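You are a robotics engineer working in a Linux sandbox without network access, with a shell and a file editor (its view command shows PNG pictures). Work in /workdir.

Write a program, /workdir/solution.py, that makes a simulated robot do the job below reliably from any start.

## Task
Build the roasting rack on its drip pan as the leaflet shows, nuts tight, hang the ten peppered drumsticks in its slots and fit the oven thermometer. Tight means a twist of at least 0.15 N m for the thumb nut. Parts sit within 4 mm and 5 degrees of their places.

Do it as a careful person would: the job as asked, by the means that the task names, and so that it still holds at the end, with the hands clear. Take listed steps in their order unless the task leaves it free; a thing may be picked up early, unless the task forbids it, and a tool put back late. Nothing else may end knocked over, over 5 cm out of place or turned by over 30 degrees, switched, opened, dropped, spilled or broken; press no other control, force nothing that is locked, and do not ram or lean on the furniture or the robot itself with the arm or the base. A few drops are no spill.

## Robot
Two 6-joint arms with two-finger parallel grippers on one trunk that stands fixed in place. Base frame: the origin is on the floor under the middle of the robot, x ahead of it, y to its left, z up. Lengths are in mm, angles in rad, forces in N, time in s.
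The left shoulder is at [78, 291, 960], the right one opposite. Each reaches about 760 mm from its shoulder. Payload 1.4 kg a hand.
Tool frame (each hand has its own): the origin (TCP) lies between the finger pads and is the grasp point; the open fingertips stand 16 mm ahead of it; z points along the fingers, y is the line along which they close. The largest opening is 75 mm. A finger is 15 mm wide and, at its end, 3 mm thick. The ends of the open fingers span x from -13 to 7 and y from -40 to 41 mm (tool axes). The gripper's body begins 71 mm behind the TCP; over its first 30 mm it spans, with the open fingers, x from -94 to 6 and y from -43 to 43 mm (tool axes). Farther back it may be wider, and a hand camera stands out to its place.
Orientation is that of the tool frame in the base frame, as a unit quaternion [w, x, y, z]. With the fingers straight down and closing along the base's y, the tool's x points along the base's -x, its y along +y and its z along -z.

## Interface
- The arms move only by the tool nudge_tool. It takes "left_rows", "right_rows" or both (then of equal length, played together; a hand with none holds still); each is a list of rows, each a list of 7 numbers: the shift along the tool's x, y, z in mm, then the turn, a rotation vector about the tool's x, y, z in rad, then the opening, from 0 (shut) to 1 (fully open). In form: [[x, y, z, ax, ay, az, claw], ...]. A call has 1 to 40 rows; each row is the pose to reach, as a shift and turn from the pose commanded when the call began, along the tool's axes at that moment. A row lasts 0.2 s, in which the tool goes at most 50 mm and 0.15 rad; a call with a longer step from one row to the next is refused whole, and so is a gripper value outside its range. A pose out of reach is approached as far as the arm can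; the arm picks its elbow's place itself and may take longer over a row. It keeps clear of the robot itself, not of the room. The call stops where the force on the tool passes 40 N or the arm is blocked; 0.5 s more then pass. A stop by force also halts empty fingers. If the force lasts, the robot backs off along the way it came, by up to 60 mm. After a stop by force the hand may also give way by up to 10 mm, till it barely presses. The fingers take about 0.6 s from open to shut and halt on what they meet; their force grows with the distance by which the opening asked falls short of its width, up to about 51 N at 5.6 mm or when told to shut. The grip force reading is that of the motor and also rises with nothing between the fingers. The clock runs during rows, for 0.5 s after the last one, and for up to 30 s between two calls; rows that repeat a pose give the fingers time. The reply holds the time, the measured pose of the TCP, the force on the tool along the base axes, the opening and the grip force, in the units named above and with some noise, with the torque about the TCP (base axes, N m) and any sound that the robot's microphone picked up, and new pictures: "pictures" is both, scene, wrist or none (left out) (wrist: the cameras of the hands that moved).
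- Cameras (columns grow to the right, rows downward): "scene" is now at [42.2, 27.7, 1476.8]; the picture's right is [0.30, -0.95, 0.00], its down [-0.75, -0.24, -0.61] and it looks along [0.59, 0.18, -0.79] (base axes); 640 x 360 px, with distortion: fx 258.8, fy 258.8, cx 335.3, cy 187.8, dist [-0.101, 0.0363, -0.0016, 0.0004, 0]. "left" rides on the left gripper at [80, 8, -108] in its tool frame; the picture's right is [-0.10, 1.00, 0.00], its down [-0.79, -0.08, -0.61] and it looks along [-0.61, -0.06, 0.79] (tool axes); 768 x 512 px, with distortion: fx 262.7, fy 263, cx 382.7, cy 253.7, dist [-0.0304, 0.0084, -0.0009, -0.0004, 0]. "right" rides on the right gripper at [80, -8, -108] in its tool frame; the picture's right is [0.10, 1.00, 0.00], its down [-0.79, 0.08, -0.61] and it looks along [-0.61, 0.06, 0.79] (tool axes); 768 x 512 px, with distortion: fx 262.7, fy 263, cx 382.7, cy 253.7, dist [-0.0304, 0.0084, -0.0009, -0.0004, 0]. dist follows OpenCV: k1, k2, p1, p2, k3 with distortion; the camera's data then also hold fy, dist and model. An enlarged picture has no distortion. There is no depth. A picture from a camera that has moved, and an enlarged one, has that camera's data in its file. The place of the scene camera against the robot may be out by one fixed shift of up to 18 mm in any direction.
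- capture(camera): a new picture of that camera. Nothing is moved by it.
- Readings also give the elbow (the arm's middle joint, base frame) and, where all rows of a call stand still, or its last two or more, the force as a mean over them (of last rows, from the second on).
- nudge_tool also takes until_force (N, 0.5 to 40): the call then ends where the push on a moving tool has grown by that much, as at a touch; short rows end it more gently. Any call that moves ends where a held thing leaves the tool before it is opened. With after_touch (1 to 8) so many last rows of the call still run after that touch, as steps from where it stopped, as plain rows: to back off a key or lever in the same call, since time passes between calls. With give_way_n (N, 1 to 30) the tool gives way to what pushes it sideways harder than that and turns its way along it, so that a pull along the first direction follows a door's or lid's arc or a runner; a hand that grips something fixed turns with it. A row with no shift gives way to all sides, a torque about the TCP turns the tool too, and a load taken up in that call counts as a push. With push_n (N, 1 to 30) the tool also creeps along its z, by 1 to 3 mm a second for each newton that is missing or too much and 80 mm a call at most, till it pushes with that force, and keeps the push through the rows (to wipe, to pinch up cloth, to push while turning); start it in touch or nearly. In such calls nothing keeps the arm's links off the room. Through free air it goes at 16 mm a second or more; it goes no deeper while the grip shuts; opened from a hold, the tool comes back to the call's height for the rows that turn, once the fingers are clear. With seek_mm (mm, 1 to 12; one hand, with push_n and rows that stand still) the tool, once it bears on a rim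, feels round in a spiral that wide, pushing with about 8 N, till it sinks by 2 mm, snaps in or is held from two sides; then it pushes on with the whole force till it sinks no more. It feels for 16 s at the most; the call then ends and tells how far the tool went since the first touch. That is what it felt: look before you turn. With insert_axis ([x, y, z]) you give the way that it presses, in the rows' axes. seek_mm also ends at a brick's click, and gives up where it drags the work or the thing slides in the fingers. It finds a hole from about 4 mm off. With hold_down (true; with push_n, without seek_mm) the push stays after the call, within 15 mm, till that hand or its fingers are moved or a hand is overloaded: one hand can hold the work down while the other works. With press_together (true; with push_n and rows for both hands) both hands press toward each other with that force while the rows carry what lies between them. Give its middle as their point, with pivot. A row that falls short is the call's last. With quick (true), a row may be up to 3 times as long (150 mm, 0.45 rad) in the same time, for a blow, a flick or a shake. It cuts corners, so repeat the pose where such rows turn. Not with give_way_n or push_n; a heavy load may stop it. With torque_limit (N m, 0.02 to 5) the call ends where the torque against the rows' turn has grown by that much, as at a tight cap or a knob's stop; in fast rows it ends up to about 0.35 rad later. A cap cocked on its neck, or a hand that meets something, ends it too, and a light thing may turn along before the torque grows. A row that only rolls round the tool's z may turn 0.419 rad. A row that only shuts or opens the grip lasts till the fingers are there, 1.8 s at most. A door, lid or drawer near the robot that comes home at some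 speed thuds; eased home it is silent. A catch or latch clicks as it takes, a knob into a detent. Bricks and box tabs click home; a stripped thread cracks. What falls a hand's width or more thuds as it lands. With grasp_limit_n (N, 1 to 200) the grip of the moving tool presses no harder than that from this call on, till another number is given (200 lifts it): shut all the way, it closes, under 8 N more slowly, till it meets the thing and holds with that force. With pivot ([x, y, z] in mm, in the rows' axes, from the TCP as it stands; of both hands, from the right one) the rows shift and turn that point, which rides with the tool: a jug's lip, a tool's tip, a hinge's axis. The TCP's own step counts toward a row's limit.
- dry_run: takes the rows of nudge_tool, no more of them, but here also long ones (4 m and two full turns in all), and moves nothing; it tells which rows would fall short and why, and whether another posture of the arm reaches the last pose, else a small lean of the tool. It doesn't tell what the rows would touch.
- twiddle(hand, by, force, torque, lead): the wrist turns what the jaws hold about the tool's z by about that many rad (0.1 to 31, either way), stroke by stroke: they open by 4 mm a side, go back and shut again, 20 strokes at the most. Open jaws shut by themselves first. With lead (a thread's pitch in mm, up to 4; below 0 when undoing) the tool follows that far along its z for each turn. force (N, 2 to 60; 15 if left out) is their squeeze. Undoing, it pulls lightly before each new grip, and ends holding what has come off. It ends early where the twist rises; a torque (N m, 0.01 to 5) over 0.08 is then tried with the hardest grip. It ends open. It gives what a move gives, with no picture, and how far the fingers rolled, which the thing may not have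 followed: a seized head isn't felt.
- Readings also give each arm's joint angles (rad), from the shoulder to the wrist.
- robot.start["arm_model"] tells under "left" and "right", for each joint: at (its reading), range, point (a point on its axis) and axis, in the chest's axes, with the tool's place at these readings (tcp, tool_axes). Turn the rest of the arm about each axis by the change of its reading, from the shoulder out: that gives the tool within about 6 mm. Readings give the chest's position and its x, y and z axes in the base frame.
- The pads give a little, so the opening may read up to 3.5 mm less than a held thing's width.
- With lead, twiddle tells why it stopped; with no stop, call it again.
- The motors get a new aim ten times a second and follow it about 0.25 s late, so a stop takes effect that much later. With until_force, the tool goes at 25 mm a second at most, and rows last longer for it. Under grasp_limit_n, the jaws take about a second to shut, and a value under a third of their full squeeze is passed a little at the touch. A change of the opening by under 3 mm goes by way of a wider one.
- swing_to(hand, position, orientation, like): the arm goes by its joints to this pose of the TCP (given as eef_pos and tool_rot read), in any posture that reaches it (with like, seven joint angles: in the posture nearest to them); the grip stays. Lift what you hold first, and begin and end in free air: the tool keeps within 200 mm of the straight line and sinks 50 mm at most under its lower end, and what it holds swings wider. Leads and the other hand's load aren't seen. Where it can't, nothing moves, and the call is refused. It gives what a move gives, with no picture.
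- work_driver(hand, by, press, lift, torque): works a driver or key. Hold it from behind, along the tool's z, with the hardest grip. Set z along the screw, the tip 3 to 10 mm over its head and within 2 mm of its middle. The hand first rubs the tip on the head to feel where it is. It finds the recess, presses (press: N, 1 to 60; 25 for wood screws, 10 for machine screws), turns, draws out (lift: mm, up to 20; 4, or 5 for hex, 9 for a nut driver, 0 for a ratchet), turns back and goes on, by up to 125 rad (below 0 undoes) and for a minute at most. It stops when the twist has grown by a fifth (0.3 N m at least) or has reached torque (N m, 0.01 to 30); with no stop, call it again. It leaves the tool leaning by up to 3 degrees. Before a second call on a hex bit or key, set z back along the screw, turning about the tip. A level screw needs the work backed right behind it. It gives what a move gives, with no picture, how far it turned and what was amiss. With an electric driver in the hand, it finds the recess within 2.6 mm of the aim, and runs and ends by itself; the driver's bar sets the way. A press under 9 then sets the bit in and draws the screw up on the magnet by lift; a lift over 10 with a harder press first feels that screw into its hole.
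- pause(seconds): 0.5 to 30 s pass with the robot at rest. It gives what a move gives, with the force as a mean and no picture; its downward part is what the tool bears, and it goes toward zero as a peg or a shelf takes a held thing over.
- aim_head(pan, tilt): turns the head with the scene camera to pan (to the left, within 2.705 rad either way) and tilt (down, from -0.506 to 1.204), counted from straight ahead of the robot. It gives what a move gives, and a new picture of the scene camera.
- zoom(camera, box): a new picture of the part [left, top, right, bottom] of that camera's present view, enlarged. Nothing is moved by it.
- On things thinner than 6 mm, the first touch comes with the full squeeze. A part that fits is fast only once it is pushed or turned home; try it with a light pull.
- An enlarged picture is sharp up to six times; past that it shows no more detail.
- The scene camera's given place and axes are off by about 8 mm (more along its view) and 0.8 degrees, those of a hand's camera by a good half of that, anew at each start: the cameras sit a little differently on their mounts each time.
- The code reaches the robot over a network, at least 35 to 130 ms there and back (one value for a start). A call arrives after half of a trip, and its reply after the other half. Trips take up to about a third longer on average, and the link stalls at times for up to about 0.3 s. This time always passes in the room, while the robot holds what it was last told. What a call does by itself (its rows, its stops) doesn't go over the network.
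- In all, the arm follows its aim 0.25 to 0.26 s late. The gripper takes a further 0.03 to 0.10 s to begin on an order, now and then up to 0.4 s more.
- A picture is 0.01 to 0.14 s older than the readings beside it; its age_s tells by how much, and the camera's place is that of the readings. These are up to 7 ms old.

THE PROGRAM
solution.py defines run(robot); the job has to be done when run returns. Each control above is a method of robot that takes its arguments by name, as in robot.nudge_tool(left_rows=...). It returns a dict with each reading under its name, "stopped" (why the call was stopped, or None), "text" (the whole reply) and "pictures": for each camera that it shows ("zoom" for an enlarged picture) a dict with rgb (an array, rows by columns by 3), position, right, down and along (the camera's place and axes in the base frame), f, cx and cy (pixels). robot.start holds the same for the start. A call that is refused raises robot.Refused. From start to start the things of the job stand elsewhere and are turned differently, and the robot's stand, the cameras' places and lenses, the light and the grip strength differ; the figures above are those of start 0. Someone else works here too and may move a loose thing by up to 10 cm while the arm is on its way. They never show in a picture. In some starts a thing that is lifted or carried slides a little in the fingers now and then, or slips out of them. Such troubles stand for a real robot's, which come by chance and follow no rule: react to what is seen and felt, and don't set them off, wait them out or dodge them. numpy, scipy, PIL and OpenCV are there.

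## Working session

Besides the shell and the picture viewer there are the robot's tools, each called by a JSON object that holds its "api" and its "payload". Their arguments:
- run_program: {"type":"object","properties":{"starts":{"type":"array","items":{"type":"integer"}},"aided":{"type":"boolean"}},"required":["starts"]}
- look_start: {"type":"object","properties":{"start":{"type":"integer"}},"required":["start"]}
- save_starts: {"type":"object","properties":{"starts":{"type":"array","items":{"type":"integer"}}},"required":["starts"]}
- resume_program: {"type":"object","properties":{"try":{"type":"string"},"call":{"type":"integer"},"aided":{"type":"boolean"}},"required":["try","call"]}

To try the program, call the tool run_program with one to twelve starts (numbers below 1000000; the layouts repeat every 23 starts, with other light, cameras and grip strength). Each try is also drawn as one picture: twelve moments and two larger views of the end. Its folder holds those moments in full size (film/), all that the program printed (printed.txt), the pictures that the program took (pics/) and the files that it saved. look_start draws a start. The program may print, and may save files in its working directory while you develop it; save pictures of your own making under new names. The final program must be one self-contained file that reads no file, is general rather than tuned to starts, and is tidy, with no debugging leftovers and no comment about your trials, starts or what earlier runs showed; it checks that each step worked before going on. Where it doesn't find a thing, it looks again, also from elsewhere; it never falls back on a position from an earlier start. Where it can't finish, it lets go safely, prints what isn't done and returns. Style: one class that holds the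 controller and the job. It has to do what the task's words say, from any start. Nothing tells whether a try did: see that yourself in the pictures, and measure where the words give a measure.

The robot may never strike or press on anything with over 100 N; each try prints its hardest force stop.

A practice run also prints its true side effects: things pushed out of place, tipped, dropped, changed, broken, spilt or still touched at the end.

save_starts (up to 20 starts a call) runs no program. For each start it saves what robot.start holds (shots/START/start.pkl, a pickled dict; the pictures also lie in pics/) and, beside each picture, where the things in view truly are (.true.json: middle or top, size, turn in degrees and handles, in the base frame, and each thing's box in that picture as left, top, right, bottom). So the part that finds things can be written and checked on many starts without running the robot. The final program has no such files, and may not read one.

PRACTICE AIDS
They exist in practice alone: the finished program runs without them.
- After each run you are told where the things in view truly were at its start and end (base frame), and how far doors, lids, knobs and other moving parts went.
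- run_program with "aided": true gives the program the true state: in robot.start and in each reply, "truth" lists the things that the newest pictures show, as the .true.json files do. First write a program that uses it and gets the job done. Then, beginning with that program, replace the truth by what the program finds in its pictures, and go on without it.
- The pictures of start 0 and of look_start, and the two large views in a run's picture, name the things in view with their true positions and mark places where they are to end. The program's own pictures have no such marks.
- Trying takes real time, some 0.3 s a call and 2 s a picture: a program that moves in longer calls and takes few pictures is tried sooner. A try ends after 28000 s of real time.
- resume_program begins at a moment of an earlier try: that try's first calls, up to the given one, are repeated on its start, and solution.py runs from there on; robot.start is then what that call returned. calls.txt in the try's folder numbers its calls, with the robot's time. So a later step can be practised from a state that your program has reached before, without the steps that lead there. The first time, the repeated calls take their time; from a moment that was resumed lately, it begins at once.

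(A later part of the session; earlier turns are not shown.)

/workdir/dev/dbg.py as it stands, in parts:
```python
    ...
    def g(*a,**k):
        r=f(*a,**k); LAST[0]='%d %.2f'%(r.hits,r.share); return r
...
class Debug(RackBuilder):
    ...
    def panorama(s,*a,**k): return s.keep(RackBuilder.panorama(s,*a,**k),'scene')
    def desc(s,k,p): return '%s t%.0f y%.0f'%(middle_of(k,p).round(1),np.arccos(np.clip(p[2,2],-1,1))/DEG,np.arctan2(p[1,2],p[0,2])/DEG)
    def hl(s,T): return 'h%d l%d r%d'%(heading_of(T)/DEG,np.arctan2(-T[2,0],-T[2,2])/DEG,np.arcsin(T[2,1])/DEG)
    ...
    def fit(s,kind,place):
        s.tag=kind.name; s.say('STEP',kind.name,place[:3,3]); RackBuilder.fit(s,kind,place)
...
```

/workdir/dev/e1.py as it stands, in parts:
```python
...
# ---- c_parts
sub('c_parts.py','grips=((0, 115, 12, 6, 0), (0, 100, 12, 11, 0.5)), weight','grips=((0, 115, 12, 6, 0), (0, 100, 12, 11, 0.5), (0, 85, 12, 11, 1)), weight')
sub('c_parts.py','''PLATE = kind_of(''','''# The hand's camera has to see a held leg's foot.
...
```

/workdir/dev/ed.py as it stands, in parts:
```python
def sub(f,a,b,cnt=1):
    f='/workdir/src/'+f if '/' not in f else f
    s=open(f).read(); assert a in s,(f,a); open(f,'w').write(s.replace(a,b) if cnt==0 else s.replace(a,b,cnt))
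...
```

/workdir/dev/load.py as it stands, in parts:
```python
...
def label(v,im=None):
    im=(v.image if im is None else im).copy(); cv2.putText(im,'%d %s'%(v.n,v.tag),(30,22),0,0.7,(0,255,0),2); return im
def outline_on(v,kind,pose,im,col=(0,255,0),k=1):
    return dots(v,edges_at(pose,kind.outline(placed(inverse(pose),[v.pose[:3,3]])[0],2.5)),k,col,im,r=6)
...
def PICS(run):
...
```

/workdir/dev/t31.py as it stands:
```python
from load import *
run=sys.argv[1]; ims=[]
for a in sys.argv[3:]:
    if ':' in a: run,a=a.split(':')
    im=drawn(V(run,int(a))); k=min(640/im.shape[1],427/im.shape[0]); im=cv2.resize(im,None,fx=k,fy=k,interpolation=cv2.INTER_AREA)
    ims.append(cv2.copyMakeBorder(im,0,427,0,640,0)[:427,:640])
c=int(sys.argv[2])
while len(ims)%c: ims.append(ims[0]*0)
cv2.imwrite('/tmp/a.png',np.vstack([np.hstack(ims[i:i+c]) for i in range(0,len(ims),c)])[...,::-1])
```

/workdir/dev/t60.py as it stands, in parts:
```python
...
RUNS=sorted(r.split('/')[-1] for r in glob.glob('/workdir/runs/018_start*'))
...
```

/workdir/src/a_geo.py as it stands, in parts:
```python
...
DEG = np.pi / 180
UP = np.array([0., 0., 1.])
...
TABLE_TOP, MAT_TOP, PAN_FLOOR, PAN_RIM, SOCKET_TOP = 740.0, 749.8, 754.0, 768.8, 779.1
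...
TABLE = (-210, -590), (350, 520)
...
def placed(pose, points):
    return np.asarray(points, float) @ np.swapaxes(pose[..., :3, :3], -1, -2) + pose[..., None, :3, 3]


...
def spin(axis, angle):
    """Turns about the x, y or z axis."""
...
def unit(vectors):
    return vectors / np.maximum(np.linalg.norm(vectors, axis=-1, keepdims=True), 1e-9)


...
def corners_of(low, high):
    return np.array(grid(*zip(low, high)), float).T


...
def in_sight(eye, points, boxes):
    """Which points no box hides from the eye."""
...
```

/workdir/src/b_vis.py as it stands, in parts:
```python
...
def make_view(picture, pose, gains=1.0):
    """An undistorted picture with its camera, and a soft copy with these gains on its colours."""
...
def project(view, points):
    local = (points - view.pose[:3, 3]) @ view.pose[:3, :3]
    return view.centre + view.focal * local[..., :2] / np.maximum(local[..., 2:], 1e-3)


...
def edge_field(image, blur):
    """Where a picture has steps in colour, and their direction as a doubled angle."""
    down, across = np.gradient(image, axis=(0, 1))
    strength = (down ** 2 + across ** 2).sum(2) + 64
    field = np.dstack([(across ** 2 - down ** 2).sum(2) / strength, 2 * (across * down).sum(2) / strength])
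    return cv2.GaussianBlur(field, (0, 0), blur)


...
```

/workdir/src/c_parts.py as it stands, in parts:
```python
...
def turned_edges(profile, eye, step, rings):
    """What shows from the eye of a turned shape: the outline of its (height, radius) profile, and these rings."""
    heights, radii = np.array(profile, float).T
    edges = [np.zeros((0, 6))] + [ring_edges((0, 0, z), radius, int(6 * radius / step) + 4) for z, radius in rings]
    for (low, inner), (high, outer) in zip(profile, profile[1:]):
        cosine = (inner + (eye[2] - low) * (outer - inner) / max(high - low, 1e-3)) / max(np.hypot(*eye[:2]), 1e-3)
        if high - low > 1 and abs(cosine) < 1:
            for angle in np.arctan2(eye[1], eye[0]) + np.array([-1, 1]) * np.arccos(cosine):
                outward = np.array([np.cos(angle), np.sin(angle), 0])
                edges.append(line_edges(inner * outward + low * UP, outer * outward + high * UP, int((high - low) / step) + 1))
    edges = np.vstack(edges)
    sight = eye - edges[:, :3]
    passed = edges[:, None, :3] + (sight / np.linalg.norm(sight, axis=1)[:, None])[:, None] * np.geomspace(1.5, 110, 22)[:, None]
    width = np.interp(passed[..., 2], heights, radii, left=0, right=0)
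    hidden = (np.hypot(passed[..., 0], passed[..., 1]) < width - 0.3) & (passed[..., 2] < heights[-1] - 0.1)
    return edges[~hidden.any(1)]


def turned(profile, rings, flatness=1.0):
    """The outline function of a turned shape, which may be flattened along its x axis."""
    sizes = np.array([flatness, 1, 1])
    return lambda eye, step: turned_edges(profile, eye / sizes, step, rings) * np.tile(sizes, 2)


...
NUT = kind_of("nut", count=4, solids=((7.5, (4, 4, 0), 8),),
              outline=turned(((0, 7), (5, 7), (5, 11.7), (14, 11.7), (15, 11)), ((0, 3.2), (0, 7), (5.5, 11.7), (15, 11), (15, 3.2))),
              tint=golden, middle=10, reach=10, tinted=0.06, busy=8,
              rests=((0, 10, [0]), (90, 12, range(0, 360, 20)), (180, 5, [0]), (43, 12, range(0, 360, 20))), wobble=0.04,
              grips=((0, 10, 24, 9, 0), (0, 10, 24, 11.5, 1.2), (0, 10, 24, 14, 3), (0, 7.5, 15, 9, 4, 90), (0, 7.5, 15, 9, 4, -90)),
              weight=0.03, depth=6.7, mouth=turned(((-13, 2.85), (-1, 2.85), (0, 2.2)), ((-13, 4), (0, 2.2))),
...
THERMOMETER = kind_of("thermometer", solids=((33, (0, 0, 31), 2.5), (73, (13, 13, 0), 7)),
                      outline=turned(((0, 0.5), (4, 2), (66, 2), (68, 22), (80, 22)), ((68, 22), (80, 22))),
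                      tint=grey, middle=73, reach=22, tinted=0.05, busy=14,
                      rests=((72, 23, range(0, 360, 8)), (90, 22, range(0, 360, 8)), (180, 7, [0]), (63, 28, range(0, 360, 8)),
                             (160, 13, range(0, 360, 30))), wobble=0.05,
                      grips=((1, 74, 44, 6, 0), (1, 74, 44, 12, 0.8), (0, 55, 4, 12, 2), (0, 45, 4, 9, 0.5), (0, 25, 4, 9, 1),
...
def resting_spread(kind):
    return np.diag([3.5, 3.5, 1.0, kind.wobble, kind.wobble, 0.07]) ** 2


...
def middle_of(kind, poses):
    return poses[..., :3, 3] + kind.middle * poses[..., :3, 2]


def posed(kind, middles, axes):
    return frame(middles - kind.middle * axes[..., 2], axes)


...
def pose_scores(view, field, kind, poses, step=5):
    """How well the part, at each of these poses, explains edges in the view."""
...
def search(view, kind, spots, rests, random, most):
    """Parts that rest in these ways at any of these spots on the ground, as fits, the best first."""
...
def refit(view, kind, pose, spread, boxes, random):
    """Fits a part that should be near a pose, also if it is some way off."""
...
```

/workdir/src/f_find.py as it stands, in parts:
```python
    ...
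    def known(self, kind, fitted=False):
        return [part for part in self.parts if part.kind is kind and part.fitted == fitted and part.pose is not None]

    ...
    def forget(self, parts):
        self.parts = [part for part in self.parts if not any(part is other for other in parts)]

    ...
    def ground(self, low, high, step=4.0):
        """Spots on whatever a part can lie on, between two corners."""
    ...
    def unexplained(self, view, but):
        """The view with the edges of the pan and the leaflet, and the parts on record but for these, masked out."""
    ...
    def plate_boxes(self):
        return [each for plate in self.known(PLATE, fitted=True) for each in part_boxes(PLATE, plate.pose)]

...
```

```bash
cd /workdir/dev; sed -i 's/^PROF=.*/PROF=((0, 7.9), (5.3, 7.9), (5.3, 11.9), (14, 11.9), (14.9, 10.95)), ((0, 7.9), (5.5, 11.9), (14.9, 10.95), (14.9, 3.25))/' t63.py; python t63.py; python t31.py 018_start49 3 606 607 609 610 616 617 641 642 671; grep -n "nut" ../runs/018_start49/*.txt -l
```

```text
collar knurl shoulderR topR bore shoulderZ topZ
[ 0.01 -0.48 -0.39 -0.01 -0.   -0.07 -0.04  0.89] [0.18 0.32 0.3  0.13 0.08 0.31 0.13 0.07]
41 [ 0.    0.22  0.13 -0.03  0.01  0.36 -0.16  0.95] [0.16 0.23 0.09 0.09 0.04 0.16 0.13 0.08]
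../runs/018_start49/log.txt
../runs/018_start49/printed.txt
```

View /tmp/a.png

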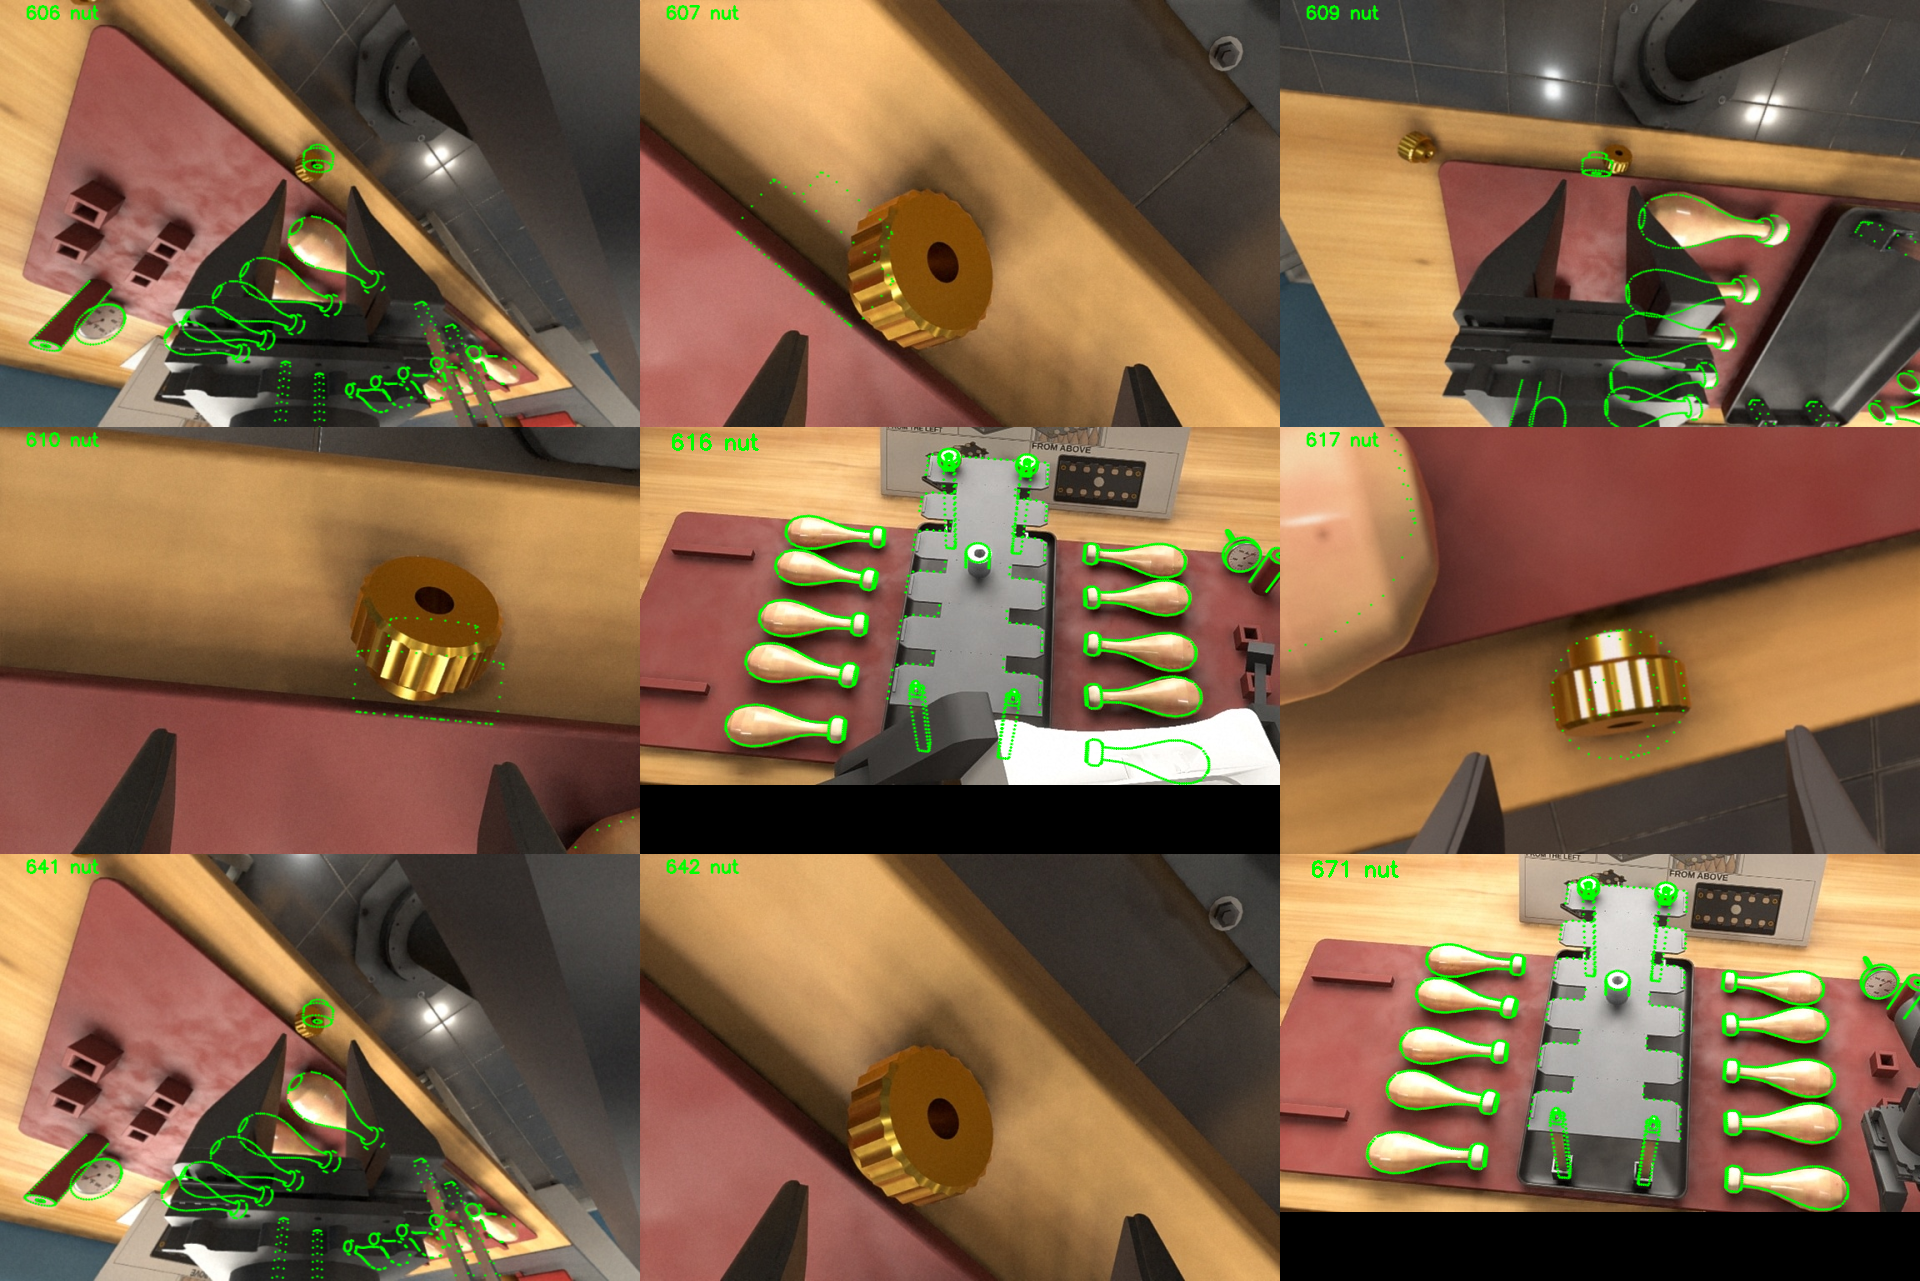

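```bash
cd /workdir/dev; cp -r ../src /tmp/src_018; cat ed.py; cat > t64.py <<'E'
from t61 import *
import glob
def close_views(runs):
    out=[]
    for run in runs:
        tag=None; L=open(f'/workdir/runs/{run}/log.txt').read().split('\n')
        for i,l in enumerate(L):
            m=re.match(r'\[(\d+) \d+s\] PICK (\w+) nut \[ *(\S+) +(\S+) +(\S+?) *\] t(\d+) y(\S+)',l)
            if not m: continue
            pose=posed(NUT,np.array([float(m[k]) for k in(3,4,5)]),spin(2,float(m[7])*DEG)@spin(1,float(m[6])*DEG))
            for l2 in L[i+1:i+8]:
                m2=re.match(r'\[(\d+) \d+s\] +(close .*|RECOVER.*no longer)',l2)
                if m2: out.append((run,int(m2[1]),pose,m2[2][:50])); break
    return out
def getv(run,n,cache={}):
    if run not in cache: cache[run]=PICS(run)
    v=V(run,n); w=make_view(cache[run][1](n),v.pose,v.gains); w.mask=v.mask; w.n=n; w.tag=run[9:]; w.parts=v.parts; w.cam=v.cam
    return w
if __name__=='__main__':
    C=close_views(RUNS); print(len(C))
    for run,n,pose,l in C:
        if pose[2,2]<0.99 or ' t0 ' not in l and ' t1 ' not in l: print(run,n,middle_of(NUT,pose),int(np.arccos(pose[2,2])/DEG),l)
E
python t64.py
```

```text
def sub(f,a,b,cnt=1):
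    f='/workdir/src/'+f if '/' not in f else f
    s=open(f).read(); assert a in s,(f,a); open(f,'w').write(s.replace(a,b) if cnt==0 else s.replace(a,b,cnt))
def swap(f,start,end,new):
    f='/workdir/src/'+f if '/' not in f else f
    s=open(f).read(); i=s.index(start); j=s.index(end,i+1) if end else len(s); open(f,'w').write(s[:i]+new+s[j:])
74
018_start20 474 [-182.  -356.7  750. ] 0 close True [-181.6 -356.7  749.4] t17 y-173
018_start20 477 [-181.6 -356.7  749.4] 17 close True [-182.  -356.7  749.7] t15 y-163
018_start20 632 [-66.1  65.6 917.3] 6 RECOVER <run_path>.Trouble: a nut is no longer
018_start20 654 [  91.6 -460.3  751.9] 44 close True [  90.8 -461.1  749.5] t43 y-95
018_start21 257 [ -90.  -300.   759.8] 0 RECOVER <run_path>.Trouble: a nut is no longer
018_start21 291 [ -90.  -300.   759.8] 0 RECOVER <run_path>.Trouble: a nut is no longer
018_start21 307 [ -78.3 -305.1  759.6] 0 close True [ -39.3 -327.2  770.8] t13 y6
018_start21 464 [ -39.3 -327.2  770.8] 12 RECOVER <run_path>.Trouble: a nut is no longer
018_start21 478 [ -78.4 -305.8  759.5] 0 close False [ -88.6 -302.   760.4] t3 y77
018_start21 481 [ -88.6 -302.   760.4] 3 RECOVER <run_path>.Trouble: a nut is no longer
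018_start21 509 [-115.  -453.   751.9] 41 close False [-113.9 -455.6  751.7] t45 y-85
018_start21 514 [-113.9 -455.6  751.7] 45 close True [-119.4 -458.8  749.5] t58 y-84
018_start21 519 [-119.4 -458.8  749.5] 58 close True [-119.9 -458.4  750.1] t57 y-82
018_start21 659 [ -75.3 -307.3  754.6] 179 close True [ -44.9 -296.5  761.5] t166 y137
018_start21 665 [ -44.9 -296.5  761.5] 166 close False [ -88.8 -299.6  761. ] t1 y104
018_start49 215 [-192.3 -291.4  752. ] 41 close True [-174.8 -318.1  751.8] t61 y-1
018_start49 218 [-174.8 -318.1  751.8] 60 close True [-175.2 -318.2  751.6] t73 y0
018_start49 351 [  58.3 -474.8  745. ] 180 close True [  52.1 -475.7  748.6] t178 y-8
018_start49 369 [ -60. -520.  752.] 90 close True [ -55.7 -513.4  758.7] t59 y-150
018_start49 374 [ -55.7 -513.4  758.7] 59 close True [ -53.8 -510.2  757.8] t59 y-150
018_start49 607 [-193.  -290.6  752. ] 41 close True [-178.1 -307.7  760.5] t65 y0
018_start49 610 [-178.1 -307.7  760.5] 65 close True [-177.4 -291.2  762.5] t77 y0
018_start49 617 [-177.4 -291.2  762.5] 77 close False [-191.5 -292.9  752.1] t44 y58
018_start49 622 [-191.5 -292.9  752.1] 44 close True [-172.4 -310.1  748.3] t64 y-1
018_start49 642 [-193. -291.  752.] 41 close True [-169.6 -319.8  741.7] t65 y0
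018_start49 665 [-193.2 -290.6  752. ] 41 close False [-201.8 -318.2  752.3] t50 y179
018_start49 672 [-201.8 -318.2  752.3] 50 close False [-200.3 -293.   751.8] t87 y-1
018_start49 678 [-200.3 -293.   751.8] 87 RECOVER <run_path>.Trouble: a nut is no longer
018_start59 246 [ -90.  -300.   759.8] 0 close True [ -79.8 -307.1  776.3] t10 y-74
018_start59 249 [ -79.8 -307.1  776.3] 10 RECOVER <run_path>.Trouble: a nut is no longer
018_start59 263 [ -90.  -299.   759.9] 0 close True [ -81.7 -301.1  776. ] t12 y-5
018_start59 266 [ -81.7 -301.1  776. ] 11 RECOVER <run_path>.Trouble: a nut is no longer
```

```bash
cd /workdir/dev; python - <<'E'
from ed import *
sub('c_parts.py','turned(((0, 7), (5, 7), (5, 11.7), (14, 11.7), (15, 11)), ((0, 3.2), (0, 7), (5.5, 11.7), (15, 11), (15, 3.2)))',
 'turned(((0, 7.9), (5.6, 7.9), (5.6, 11.9), (14, 11.9), (14.8, 11)), ((0, 3.25), (0, 7.9), (5.7, 11.9), (14.8, 10.95), (14.8, 3.25)))')
sub('c_parts.py','(43, 12, range(0, 360, 20))','(54, 11, range(0, 360, 20))')
sub('c_parts.py','''    return edges[~hidden.any(1)]
''','''    edges = edges[~hidden.any(1)]
    # Edges that fall together in the picture count once.
    across = unit(np.cross(eye, UP + 1e-3))
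    cells = edges[:, :3] @ np.c_[across, np.cross(across, unit(eye))] // (0.8 * step)
    return edges[np.unique(cells @ [1, 1000], return_index=True)[1]]
''')
E
cat > t65.py <<'E'
from t64 import *
rng=np.random.default_rng(0)
b=CP('018_start20','plate')
def close(near,pose):
    kind=NUT; middle=middle_of(kind,pose); around=[]
    fits = [refit(near, kind, pose, resting_spread(kind), around, rng)]
    spots = b.ground(middle - 14, middle + 14, 2)
    fits += search(near, kind, spots[np.abs(spots[:, 2] - middle[2]) < 45], kind.rests, rng, 1)
    scores = pose_scores(near, edge_field(near.soft, near.scale), kind, np.array([fit.pose for fit in fits]), 2.5)
    k=np.argmax(scores + [fit.share for fit in fits]); fit = fits[k]; fit.score=scores[k]
    return fit
def desc(p): return '%s t%.0f y%.0f'%(middle_of(NUT,p).round(1),np.arccos(np.clip(p[2,2],-1,1))/DEG,np.arctan2(p[1,2],p[0,2])/DEG)
if __name__=='__main__':
  ims=[]; good=[]
  for run,n,pose,l in close_views(RUNS):
    try: v=getv(run,n)
    except (IndexError,KeyError): continue
    if v.cam=='scene' or v.focal<400: continue
    f=close(v,pose)
    if pose[2,2]>0.99 and (' t0 ' in l or ' t1 ' in l) and f.share>0.7 and f.pose[2,2]>0.998: good.append((f.share,f.score)); continue
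    print(run[9:],n,desc(pose),'>',desc(f.pose),'%.2f %.2f'%(f.share,f.score))
    im=label(v,outline_on(v,NUT,f.pose,v.image.copy())); ims.append(cv2.resize(im,(320,213),interpolation=cv2.INTER_AREA))
  print(len(good),np.percentile(good,[0,10,50],axis=0))
  while len(ims)%6: ims.append(ims[0]*0)
  cv2.imwrite('/tmp/a.png',np.vstack([np.hstack(ims[i:i+6]) for i in range(0,len(ims),6)])[...,::-1])
E
time python t65.py
```

```text
20 474 [-182.  -356.7  750. ] t1 y129 > [-181.3 -356.7  748.8] t19 y-172 0.96 0.41
20 477 [-181.6 -356.7  749.4] t17 y-173 > [-182.1 -356.7  750. ] t15 y-160 0.89 0.40
20 632 [-66.1  65.6 917.3] t6 y93 > [-42.7  83.  922.4] t9 y131 0.21 0.15
20 654 [  91.6 -460.3  751.9] t44 y-93 > [  90.7 -462.   752.1] t55 y-94 0.75 0.24
21 257 [ -90.  -300.   759.8] t0 y0 > [ -78.4 -304.2  761.7] t16 y-68 0.36 0.15
21 291 [ -90.  -300.   759.8] t0 y0 > [ -72.9 -313.5  775.6] t5 y-48 0.59 0.25
21 307 [ -78.3 -305.1  759.6] t1 y159 > [ -67.7 -316.9  774. ] t11 y161 0.51 0.16
21 313 [ 133.2 -424.3  759.9] t1 y108 > [ 130.5 -422.1  759.9] t1 y-81 0.42 0.15
21 464 [ -39.3 -327.2  770.8] t13 y6 > [ -38.6 -326.8  770.1] t9 y-21 0.27 0.08
21 478 [ -78.4 -305.8  759.5] t1 y145 > [ -88.6 -302.6  760.9] t1 y74 0.79 0.20
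21 481 [ -88.6 -302.   760.4] t3 y77 > [ -88.3 -301.8  761.4] t1 y61 0.75 0.22
21 509 [-115.  -453.   751.9] t41 y29 > [-113.9 -455.6  752.3] t57 y-83 0.86 0.32
21 514 [-113.9 -455.6  751.7] t45 y-85 > [-118.9 -461.   745.2] t54 y-84 0.68 0.30
21 519 [-119.4 -458.8  749.5] t58 y-84 > [-119.6 -458.2  751.1] t57 y-83 0.86 0.28
21 659 [ -75.3 -307.3  754.6] t179 y124 > [ -66.5 -322.6  755.3] t164 y118 0.31 0.20
21 665 [ -44.9 -296.5  761.5] t166 y137 > [ -31.  -298.5  763.9] t154 y138 0.40 0.14
49 215 [-192.3 -291.4  752. ] t41 y27 > [-185.3 -291.9  752.6] t58 y172 0.87 0.32
49 218 [-174.8 -318.1  751.8] t61 y-1 > [-174.5 -310.7  750. ] t74 y0 0.60 0.24
49 351 [  58.3 -474.8  745. ] t180 y-93 > [  57.2 -475.2  746.6] t179 y-6 0.80 0.34
49 369 [ -60. -520.  752.] t90 y-150 > [ -55.5 -513.6  752.2] t58 y-151 0.94 0.30
49 374 [ -55.7 -513.4  758.7] t59 y-150 > [ -54.  -511.3  754.5] t58 y-150 0.97 0.32
49 607 [-193.  -290.6  752. ] t41 y39 > [-183.4 -291.1  750.5] t2 y119 0.52 0.21
49 610 [-178.1 -307.7  760.5] t65 y0 > [-176.2 -310.   758.1] t77 y-0 0.50 0.22
49 617 [-177.4 -291.2  762.5] t77 y0 > [-186.5 -295.7  751.5] t83 y-90 0.63 0.22
49 622 [-191.5 -292.9  752.1] t44 y58 > [-185.  -291.8  752.4] t57 y171 0.86 0.27
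49 642 [-193. -291.  752.] t41 y40 > [-184.8 -291.8  752.1] t57 y171 0.84 0.29
49 665 [-193.2 -290.6  752. ] t41 y37 > [-194.1 -292.6  751. ] t57 y-69 0.41 0.20
49 672 [-201.8 -318.2  752.3] t50 y179 > [-205.4 -288.4  747.8] t94 y-180 0.63 0.19
49 678 [-200.3 -293.   751.8] t87 y-1 > [-187.4 -299.8  750.9] t55 y97 0.49 0.16
59 246 [ -90.  -300.   759.8] t0 y0 > [ -73.3 -301.5  774.2] t10 y-30 0.48 0.23
59 249 [ -79.8 -307.1  776.3] t10 y-74 > [ -38.7 -318.7  785.3] t10 y-68 0.52 0.26
59 263 [ -90.  -299.   759.9] t1 y146 > [ -69.2 -302.7  773.1] t19 y-63 0.40 0.22
59 266 [ -81.7 -301.1  776. ] t12 y-5 > [ -53.4 -318.4  789. ] t2 y-76 0.58 0.28
41 [[0.79 0.22]
 [0.88 0.26]
 [0.94 0.34]]
real	0m50.523s
user	0m48.864s
sys	0m1.800s
```

View /tmp/a.png

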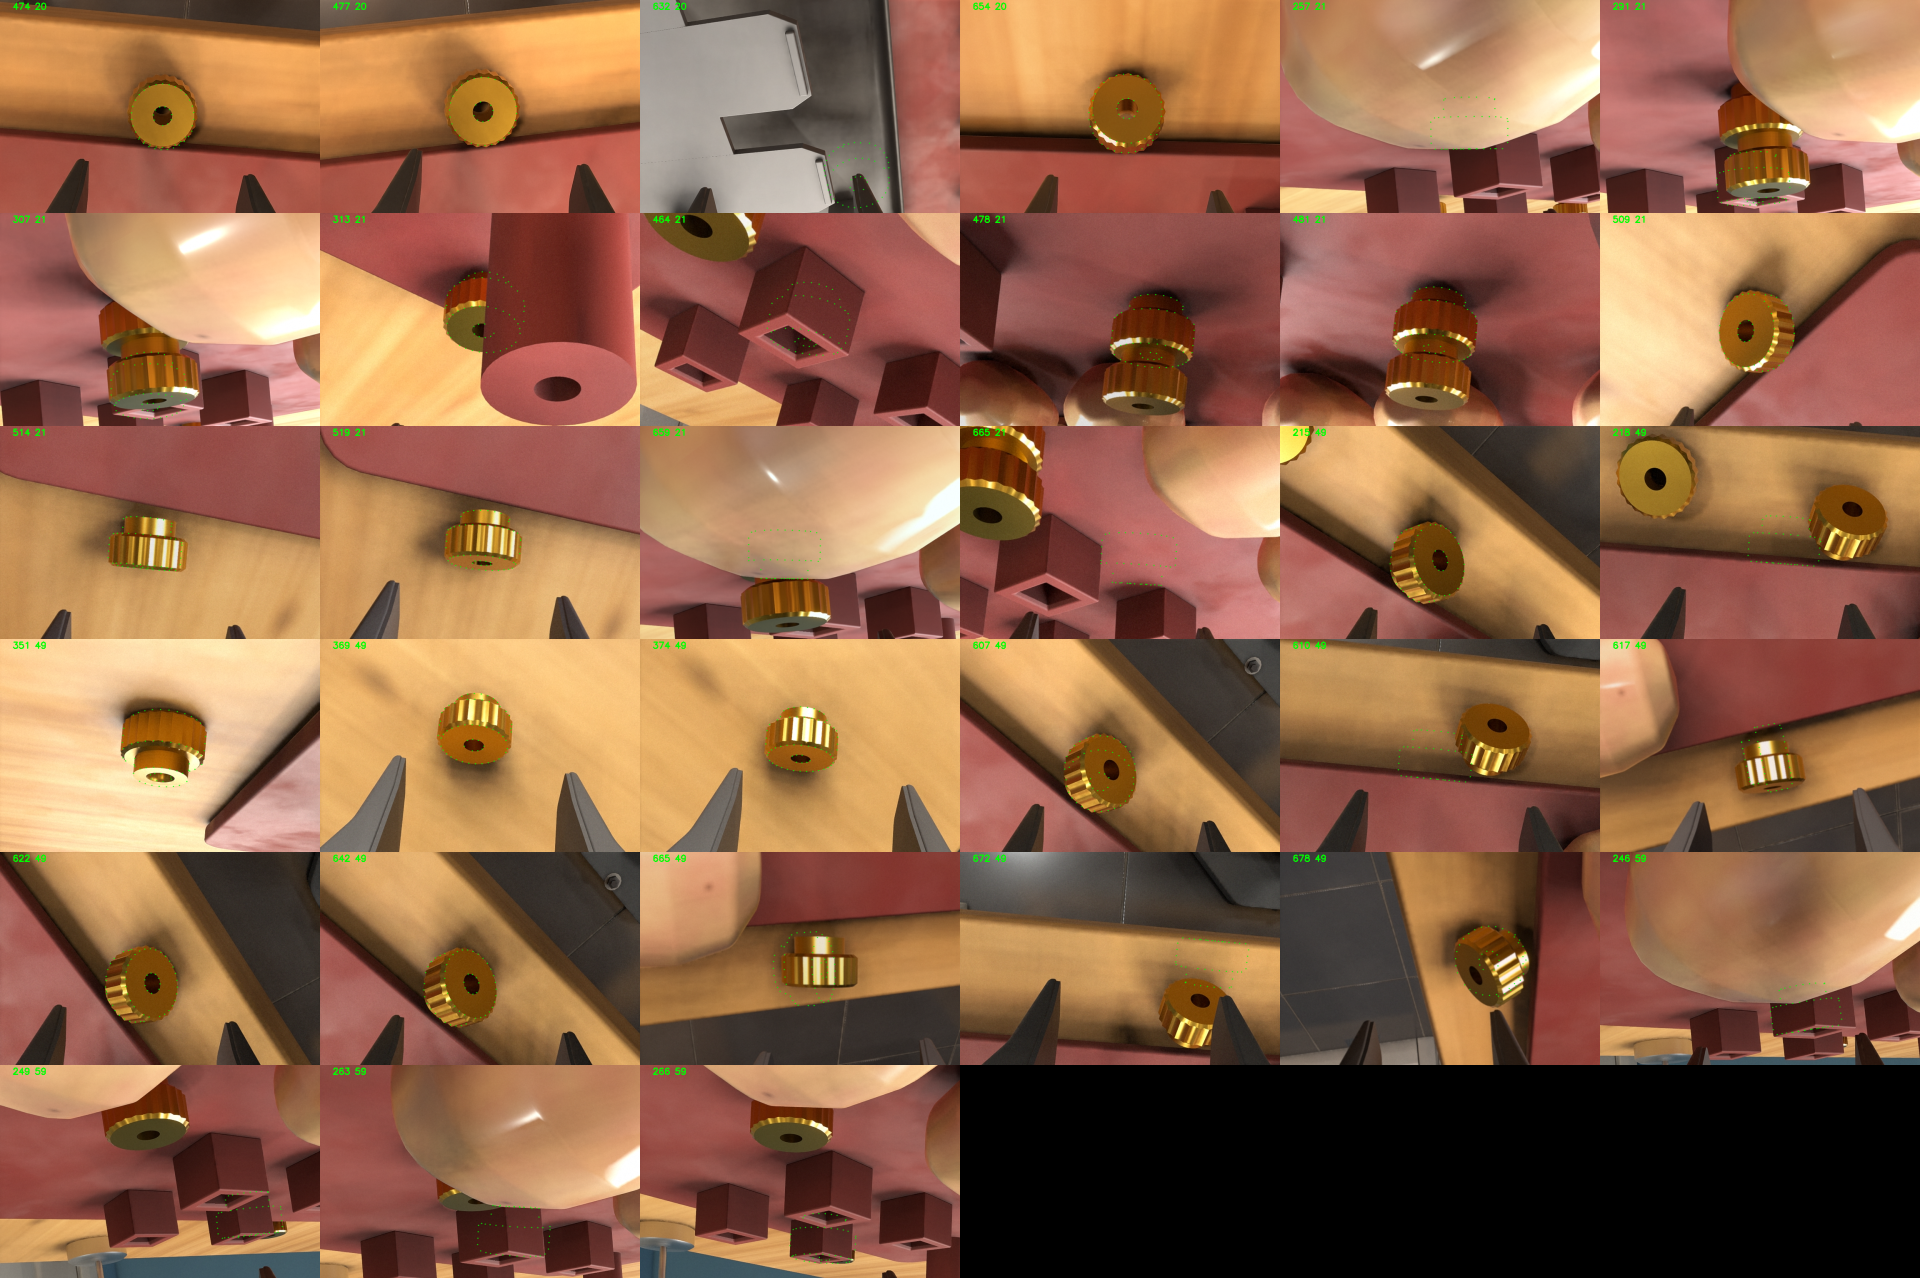

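```bash
cd /workdir/dev; python - <<'E'
from ed import *
sub('c_parts.py','(54, 11, range(0, 360, 20))','(57.5, 12.2, range(0, 360, 15))')
E
cat > t66.py <<'E'
from t65 import *
C=[c for c in close_views(RUNS) if (c[0][9:],c[1]) in {('49',n) for n in (215,218,607,610,617,622,642,665,678,351,369,374)}|{('21',509),('21',514),('21',519),('20',654)}]
for most in map(int,sys.argv[1:]):
  ok=0; t0=time.time(); bad=[]
  for run,n,pose,l in C:
    v=getv(run,n); middle=middle_of(NUT,pose)
    spots = b.ground(middle - 18, middle + 18, 2)
    fits=search(v,NUT,spots,NUT.rests,rng,most)
    f=max(fits,key=lambda f:f.score+f.share)
    if f.share>0.7: ok+=1
    else: bad.append((n,round(f.share,2),desc(f.pose)))
  print(most,ok,len(C),time.time()-t0,bad)
E
export OMP_NUM_THREADS=1; python t66.py 1 & python t66.py 4; wait
```

```text
1 7 16 9.361038446426392 [(654, np.float64(0.45), '[ 103.4 -441.1  752.1] t56 y110'), (514, np.float64(0.42), '[-117.5 -458.   752.3] t90 y179'), (519, np.float64(0.46), '[-119.4 -453.7  752. ] t61 y21'), (218, np.float64(0.38), '[-180.1 -297.2  744.2] t177 y-136'), (610, np.float64(0.43), '[-182.2 -290.7  752. ] t89 y-95'), (617, np.float64(0.48), '[-185.4 -295.9  751.4] t89 y-84'), (622, np.float64(0.58), '[-174.1 -283.1  752.4] t63 y1'), (665, np.float64(0.38), '[-189.4 -295.9  752. ] t89 y69'), (678, np.float64(0.55), '[-188.8 -299.8  752.1] t59 y166')]
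4 9 16 10.551485538482666 [(514, np.float64(0.44), '[-116.4 -447.8  752.1] t91 y17'), (519, np.float64(0.61), '[-123.  -453.1  752.1] t89 y-166'), (218, np.float64(0.41), '[-177.7 -308.4  752.3] t87 y8'), (617, np.float64(0.47), '[-191.3 -289.3  751.9] t56 y179'), (622, np.float64(0.56), '[-174.3 -283.6  752.4] t62 y-0'), (665, np.float64(0.33), '[-195.5 -299.5  751.5] t87 y-107'), (678, np.float64(0.52), '[-188.9 -298.6  753.5] t57 y170')]
```

```bash
cd /workdir/dev; cat > t67.py <<'E'
from t65 import *
import os
runs=sorted(r.split('/')[-1] for r in glob.glob('/workdir/runs/01[78]_start*') if os.path.exists(r+'/cp_plate.txt'))
def pano(run):
    L=open(f'/workdir/runs/{run}/log.txt').read(); lay=re.search(r'layout (\S+)',L)
    m=re.search(r'\[(\d+) \d+s\] stock nut(.*)',L)
    if not m: return None
    b=CP(run,'plate'); v=V(run,int(m[1])); b.random=np.random.default_rng(0)
    b.__dict__.setdefault('mat',np.eye(4))
    return b,v
if __name__=='__main__':
  rows=[]
  for run in runs[int(sys.argv[1])::int(sys.argv[2])]:
    r=pano(run)
    if not r: continue
    b,v=r; b.forget(b.known(NUT)+b.known(THERMOMETER))
    corners = placed(b.mat, corners_of((*np.subtract(TABLE[0], 25), TABLE_TOP), (*TABLE[1], TABLE_TOP + 40)))
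    spots=b.ground(corners.min(0), corners.max(0)); spots = spots[in_sight(v.pose[:3, 3], spots + 12 * UP, b.plate_boxes())]
    fits=search(b.unexplained(v,()),NUT,spots,NUT.rests,b.random,4); out=[]
    for f in fits:
        if all(np.linalg.norm(middle_of(NUT,f.pose)-middle_of(NUT,g.pose))>18 for g in out): out.append(f)
    print(run,int(run[9:])%23,' | '.join('%s %.2f %.2f'%(desc(f.pose).replace('  ',' '),f.score,f.share) for f in out[:5]))
    row=[]
    for f in (out[:5]+out[-1:]*5)[:5]:
        u=project(v,middle_of(NUT,f.pose)[None])[0]; row.append(cv2.resize(cv2.getRectSubPix(v.image,(50,50),tuple(map(float,u))),(100,100),interpolation=cv2.INTER_CUBIC))
    rows.append(np.hstack(row))
  cv2.imwrite('/tmp/a%s.png'%sys.argv[1],np.vstack(rows)[...,::-1])
E
export OMP_NUM_THREADS=1; python t67.py 0 2 > /tmp/o0 2>&1 & python t67.py 1 2 >/tmp/o1 2>&1; wait; cat /tmp/o0 /tmp/o1 | sed 's/\. / /g; s/\.\]/]/g' | cut -c1-250; python -c "
import cv2,numpy as np
a,b=[cv2.imread('/tmp/a%d.png'%i) for i in(0,1)]; h=max(len(a),len(b)); cv2.imwrite('/tmp/a.png',np.hstack([cv2.copyMakeBorder(x,0,h-len(x),0,20,0) for x in(a,b)]))"
```

```text
017_start23 0 [-153.6 -324.2 759.8] t1 y149 0.70 0.73 | [ 72.6 -399.1 759.8] t1 y150 0.70 0.67 | [ -30.4 -501.6 750 ] t1 y-155 0.58 0.74
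017_start28 5 [-142.8 -326  759.8] t1 y175 0.74 0.69 | [ 67.3 -303.1 759.8] t1 y142 0.74 0.70 | [ 205.7 -375  745 ] t179 y151 0.60 0.59 | [ -62.6 -439.8 759.8] t1 y139 0.56 0.68
017_start33 10 [ 89.8 -394.1 759.8] t1 y121 0.61 0.62 | [ -45.2 -491.5 750 ] t1 y-68 0.60 0.83 | [-179.3 -451  750 ] t1 y-120 0.39 0.79
017_start39 16 [ 78 -320.8 759.8] t1 y133 0.68 0.71 | [-129.8 -481.7 750 ] t1 y-74 0.62 0.73 | [ -2.9 -400.1 759.8] t2 y121 0.58 0.80 | [ 64.9 -460  750.1] t2 y137 0.54 0.79
018_start20 20 [-156.3 -488.6 750 ] t1 y108 0.57 0.69 | [ -76.5 -466.5 750 ] t1 y124 0.55 0.75 | [-182.1 -357  750 ] t1 y118 0.50 0.77
018_start22 22 [ 65.3 -335.4 759.9] t1 y103 0.69 0.78 | [ -83.1 -344  759.8] t1 y126 0.60 0.79 | [-181.4 -472.4 750.1] t1 y115 0.51 0.83 | [ 182.1 -336.4 752.1] t88 y179 0.35 0.84
018_start49 3 [ 58.1 -474.5 745 ] t179 y-142 0.59 0.84 | [-193.7 -352.3 750.1] t1 y126 0.46 0.76 | [-185 -290.6 752.2] t57 y93 0.33 0.71
018_start54 8 [ -14.4 -492.2 750 ] t0 y-87 0.61 0.87 | [ 85.4 -421.7 759.8] t1 y145 0.56 0.76 | [ 138.7 -435.7 759.9] t1 y135 0.54 0.88 | [ -12.2 -452.2 750 ] t1 y132 0.51 0.78 | [ 150.4 -444.7 745.1] t180 y135 0.38 0.66
018_start59 13 [ 105.3 -310.2 759.8] t1 y146 0.68 0.68 | [ -65 -380.7 759.9] t2 y135 0.57 0.70 | [ 113.1 -458.2 750 ] t2 y143 0.54 0.82 | [-155.1 -456  750 ] t1 y140 0.49 0.78
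018_start61 15 [ -61.3 -493.1 750 ] t0 y13 0.64 0.87 | [  1.1 -474.2 750 ] t0 y-86 0.63 0.86 | [ 126.5 -459.4 750 ] t1 y160 0.59 0.92 | [ 192.7 -429.5 750 ] t1 y105 0.38 0.82
017_start24 1 [ 135.1 -315.9 759.8] t1 y160 0.73 0.74 | [ 80.9 -337.9 759.9] t1 y134 0.69 0.72 | [ -87.3 -493.3 750 ] t0 y-93 0.63 0.83 | [ -19.9 -475.2 750 ] t1 y-140 0.63 0.91
017_start30 7 [ 173.6 -332.2 750 ] t1 y167 0.63 0.63 | [ 88.9 -477.6 750 ] t1 y162 0.58 0.76 | [ -21.4 -486.8 750.1] t1 y143 0.58 0.80
017_start35 12 [-109.4 -487.4 750 ] t0 y-32 0.64 0.91 | [ -21.5 -491.5 750 ] t0 y-30 0.62 0.85 | [-116.4 -397  759.8] t2 y139 0.54 0.72
017_start40 17 [ -79.8 -302.1 759.8] t1 y141 0.71 0.69 | [ -80 -444.9 750 ] t1 y132 0.56 0.67 | [-191.5 -328.1 750 ] t1 y126 0.52 0.78
018_start21 21 [ 63.3 -298.9 759.8] t1 y155 0.73 0.77 | [ 57.3 -493.2 750 ] t1 y153 0.60 0.93 | [ 133.4 -423.9 759.9] t1 y135 0.60 0.76
018_start48 2 [ 41.6 -494.7 750 ] t1 y156 0.58 0.86 | [ -32.2 -435.6 759.9] t2 y132 0.54 0.73 | [-168.6 -462.9 750 ] t1 y117 0.52 0.75 | [ 82 -452.5 749.9] t2 y-80 0.51 0.90
018_start52 6 [ -2.6 -496.3 750 ] t1 y-159 0.60 0.95 | [ 102.5 -473.4 750 ] t1 y145 0.56 0.96 | [ -65.2 -466.3 750 ] t1 y177 0.53 0.88 | [ -76 -408.8 759.8] t1 y143 0.45 0.80
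018_start57 11 [ -46.9 -298.3 759.8] t1 y128 0.68 0.66 | [-105.1 -434.9 759.8] t2 y129 0.54 0.71 | [-182.9 -308.5 750 ] t1 y158 0.49 0.85 | [ -98.3 -444.1 745.1] t179 y-0 0.41 0.62
018_start60 14 [ 101.1 -315.6 759.8] t1 y134 0.70 0.69 | [ 199.3 -302.6 750 ] t1 y165 0.69 0.71 | [ 207.5 -369.5 750 ] t1 y-140 0.62 0.80 | [-105.3 -440.6 750 ] t2 y116 0.60 0.65
018_start65 19 [-101.6 -491.2 750 ] t0 y-64 0.62 0.81 | [ 82.1 -482.4 750.1] t2 y150 0.56 0.90 | [ -39.1 -435.1 759.8] t2 y132 0.50 0.74 | [-182.1 -387.4 750 ] t1 y132 0.45 0.78 | [ -31.1 -443.7 745.1] t180 y-42 0.40 0.62
```

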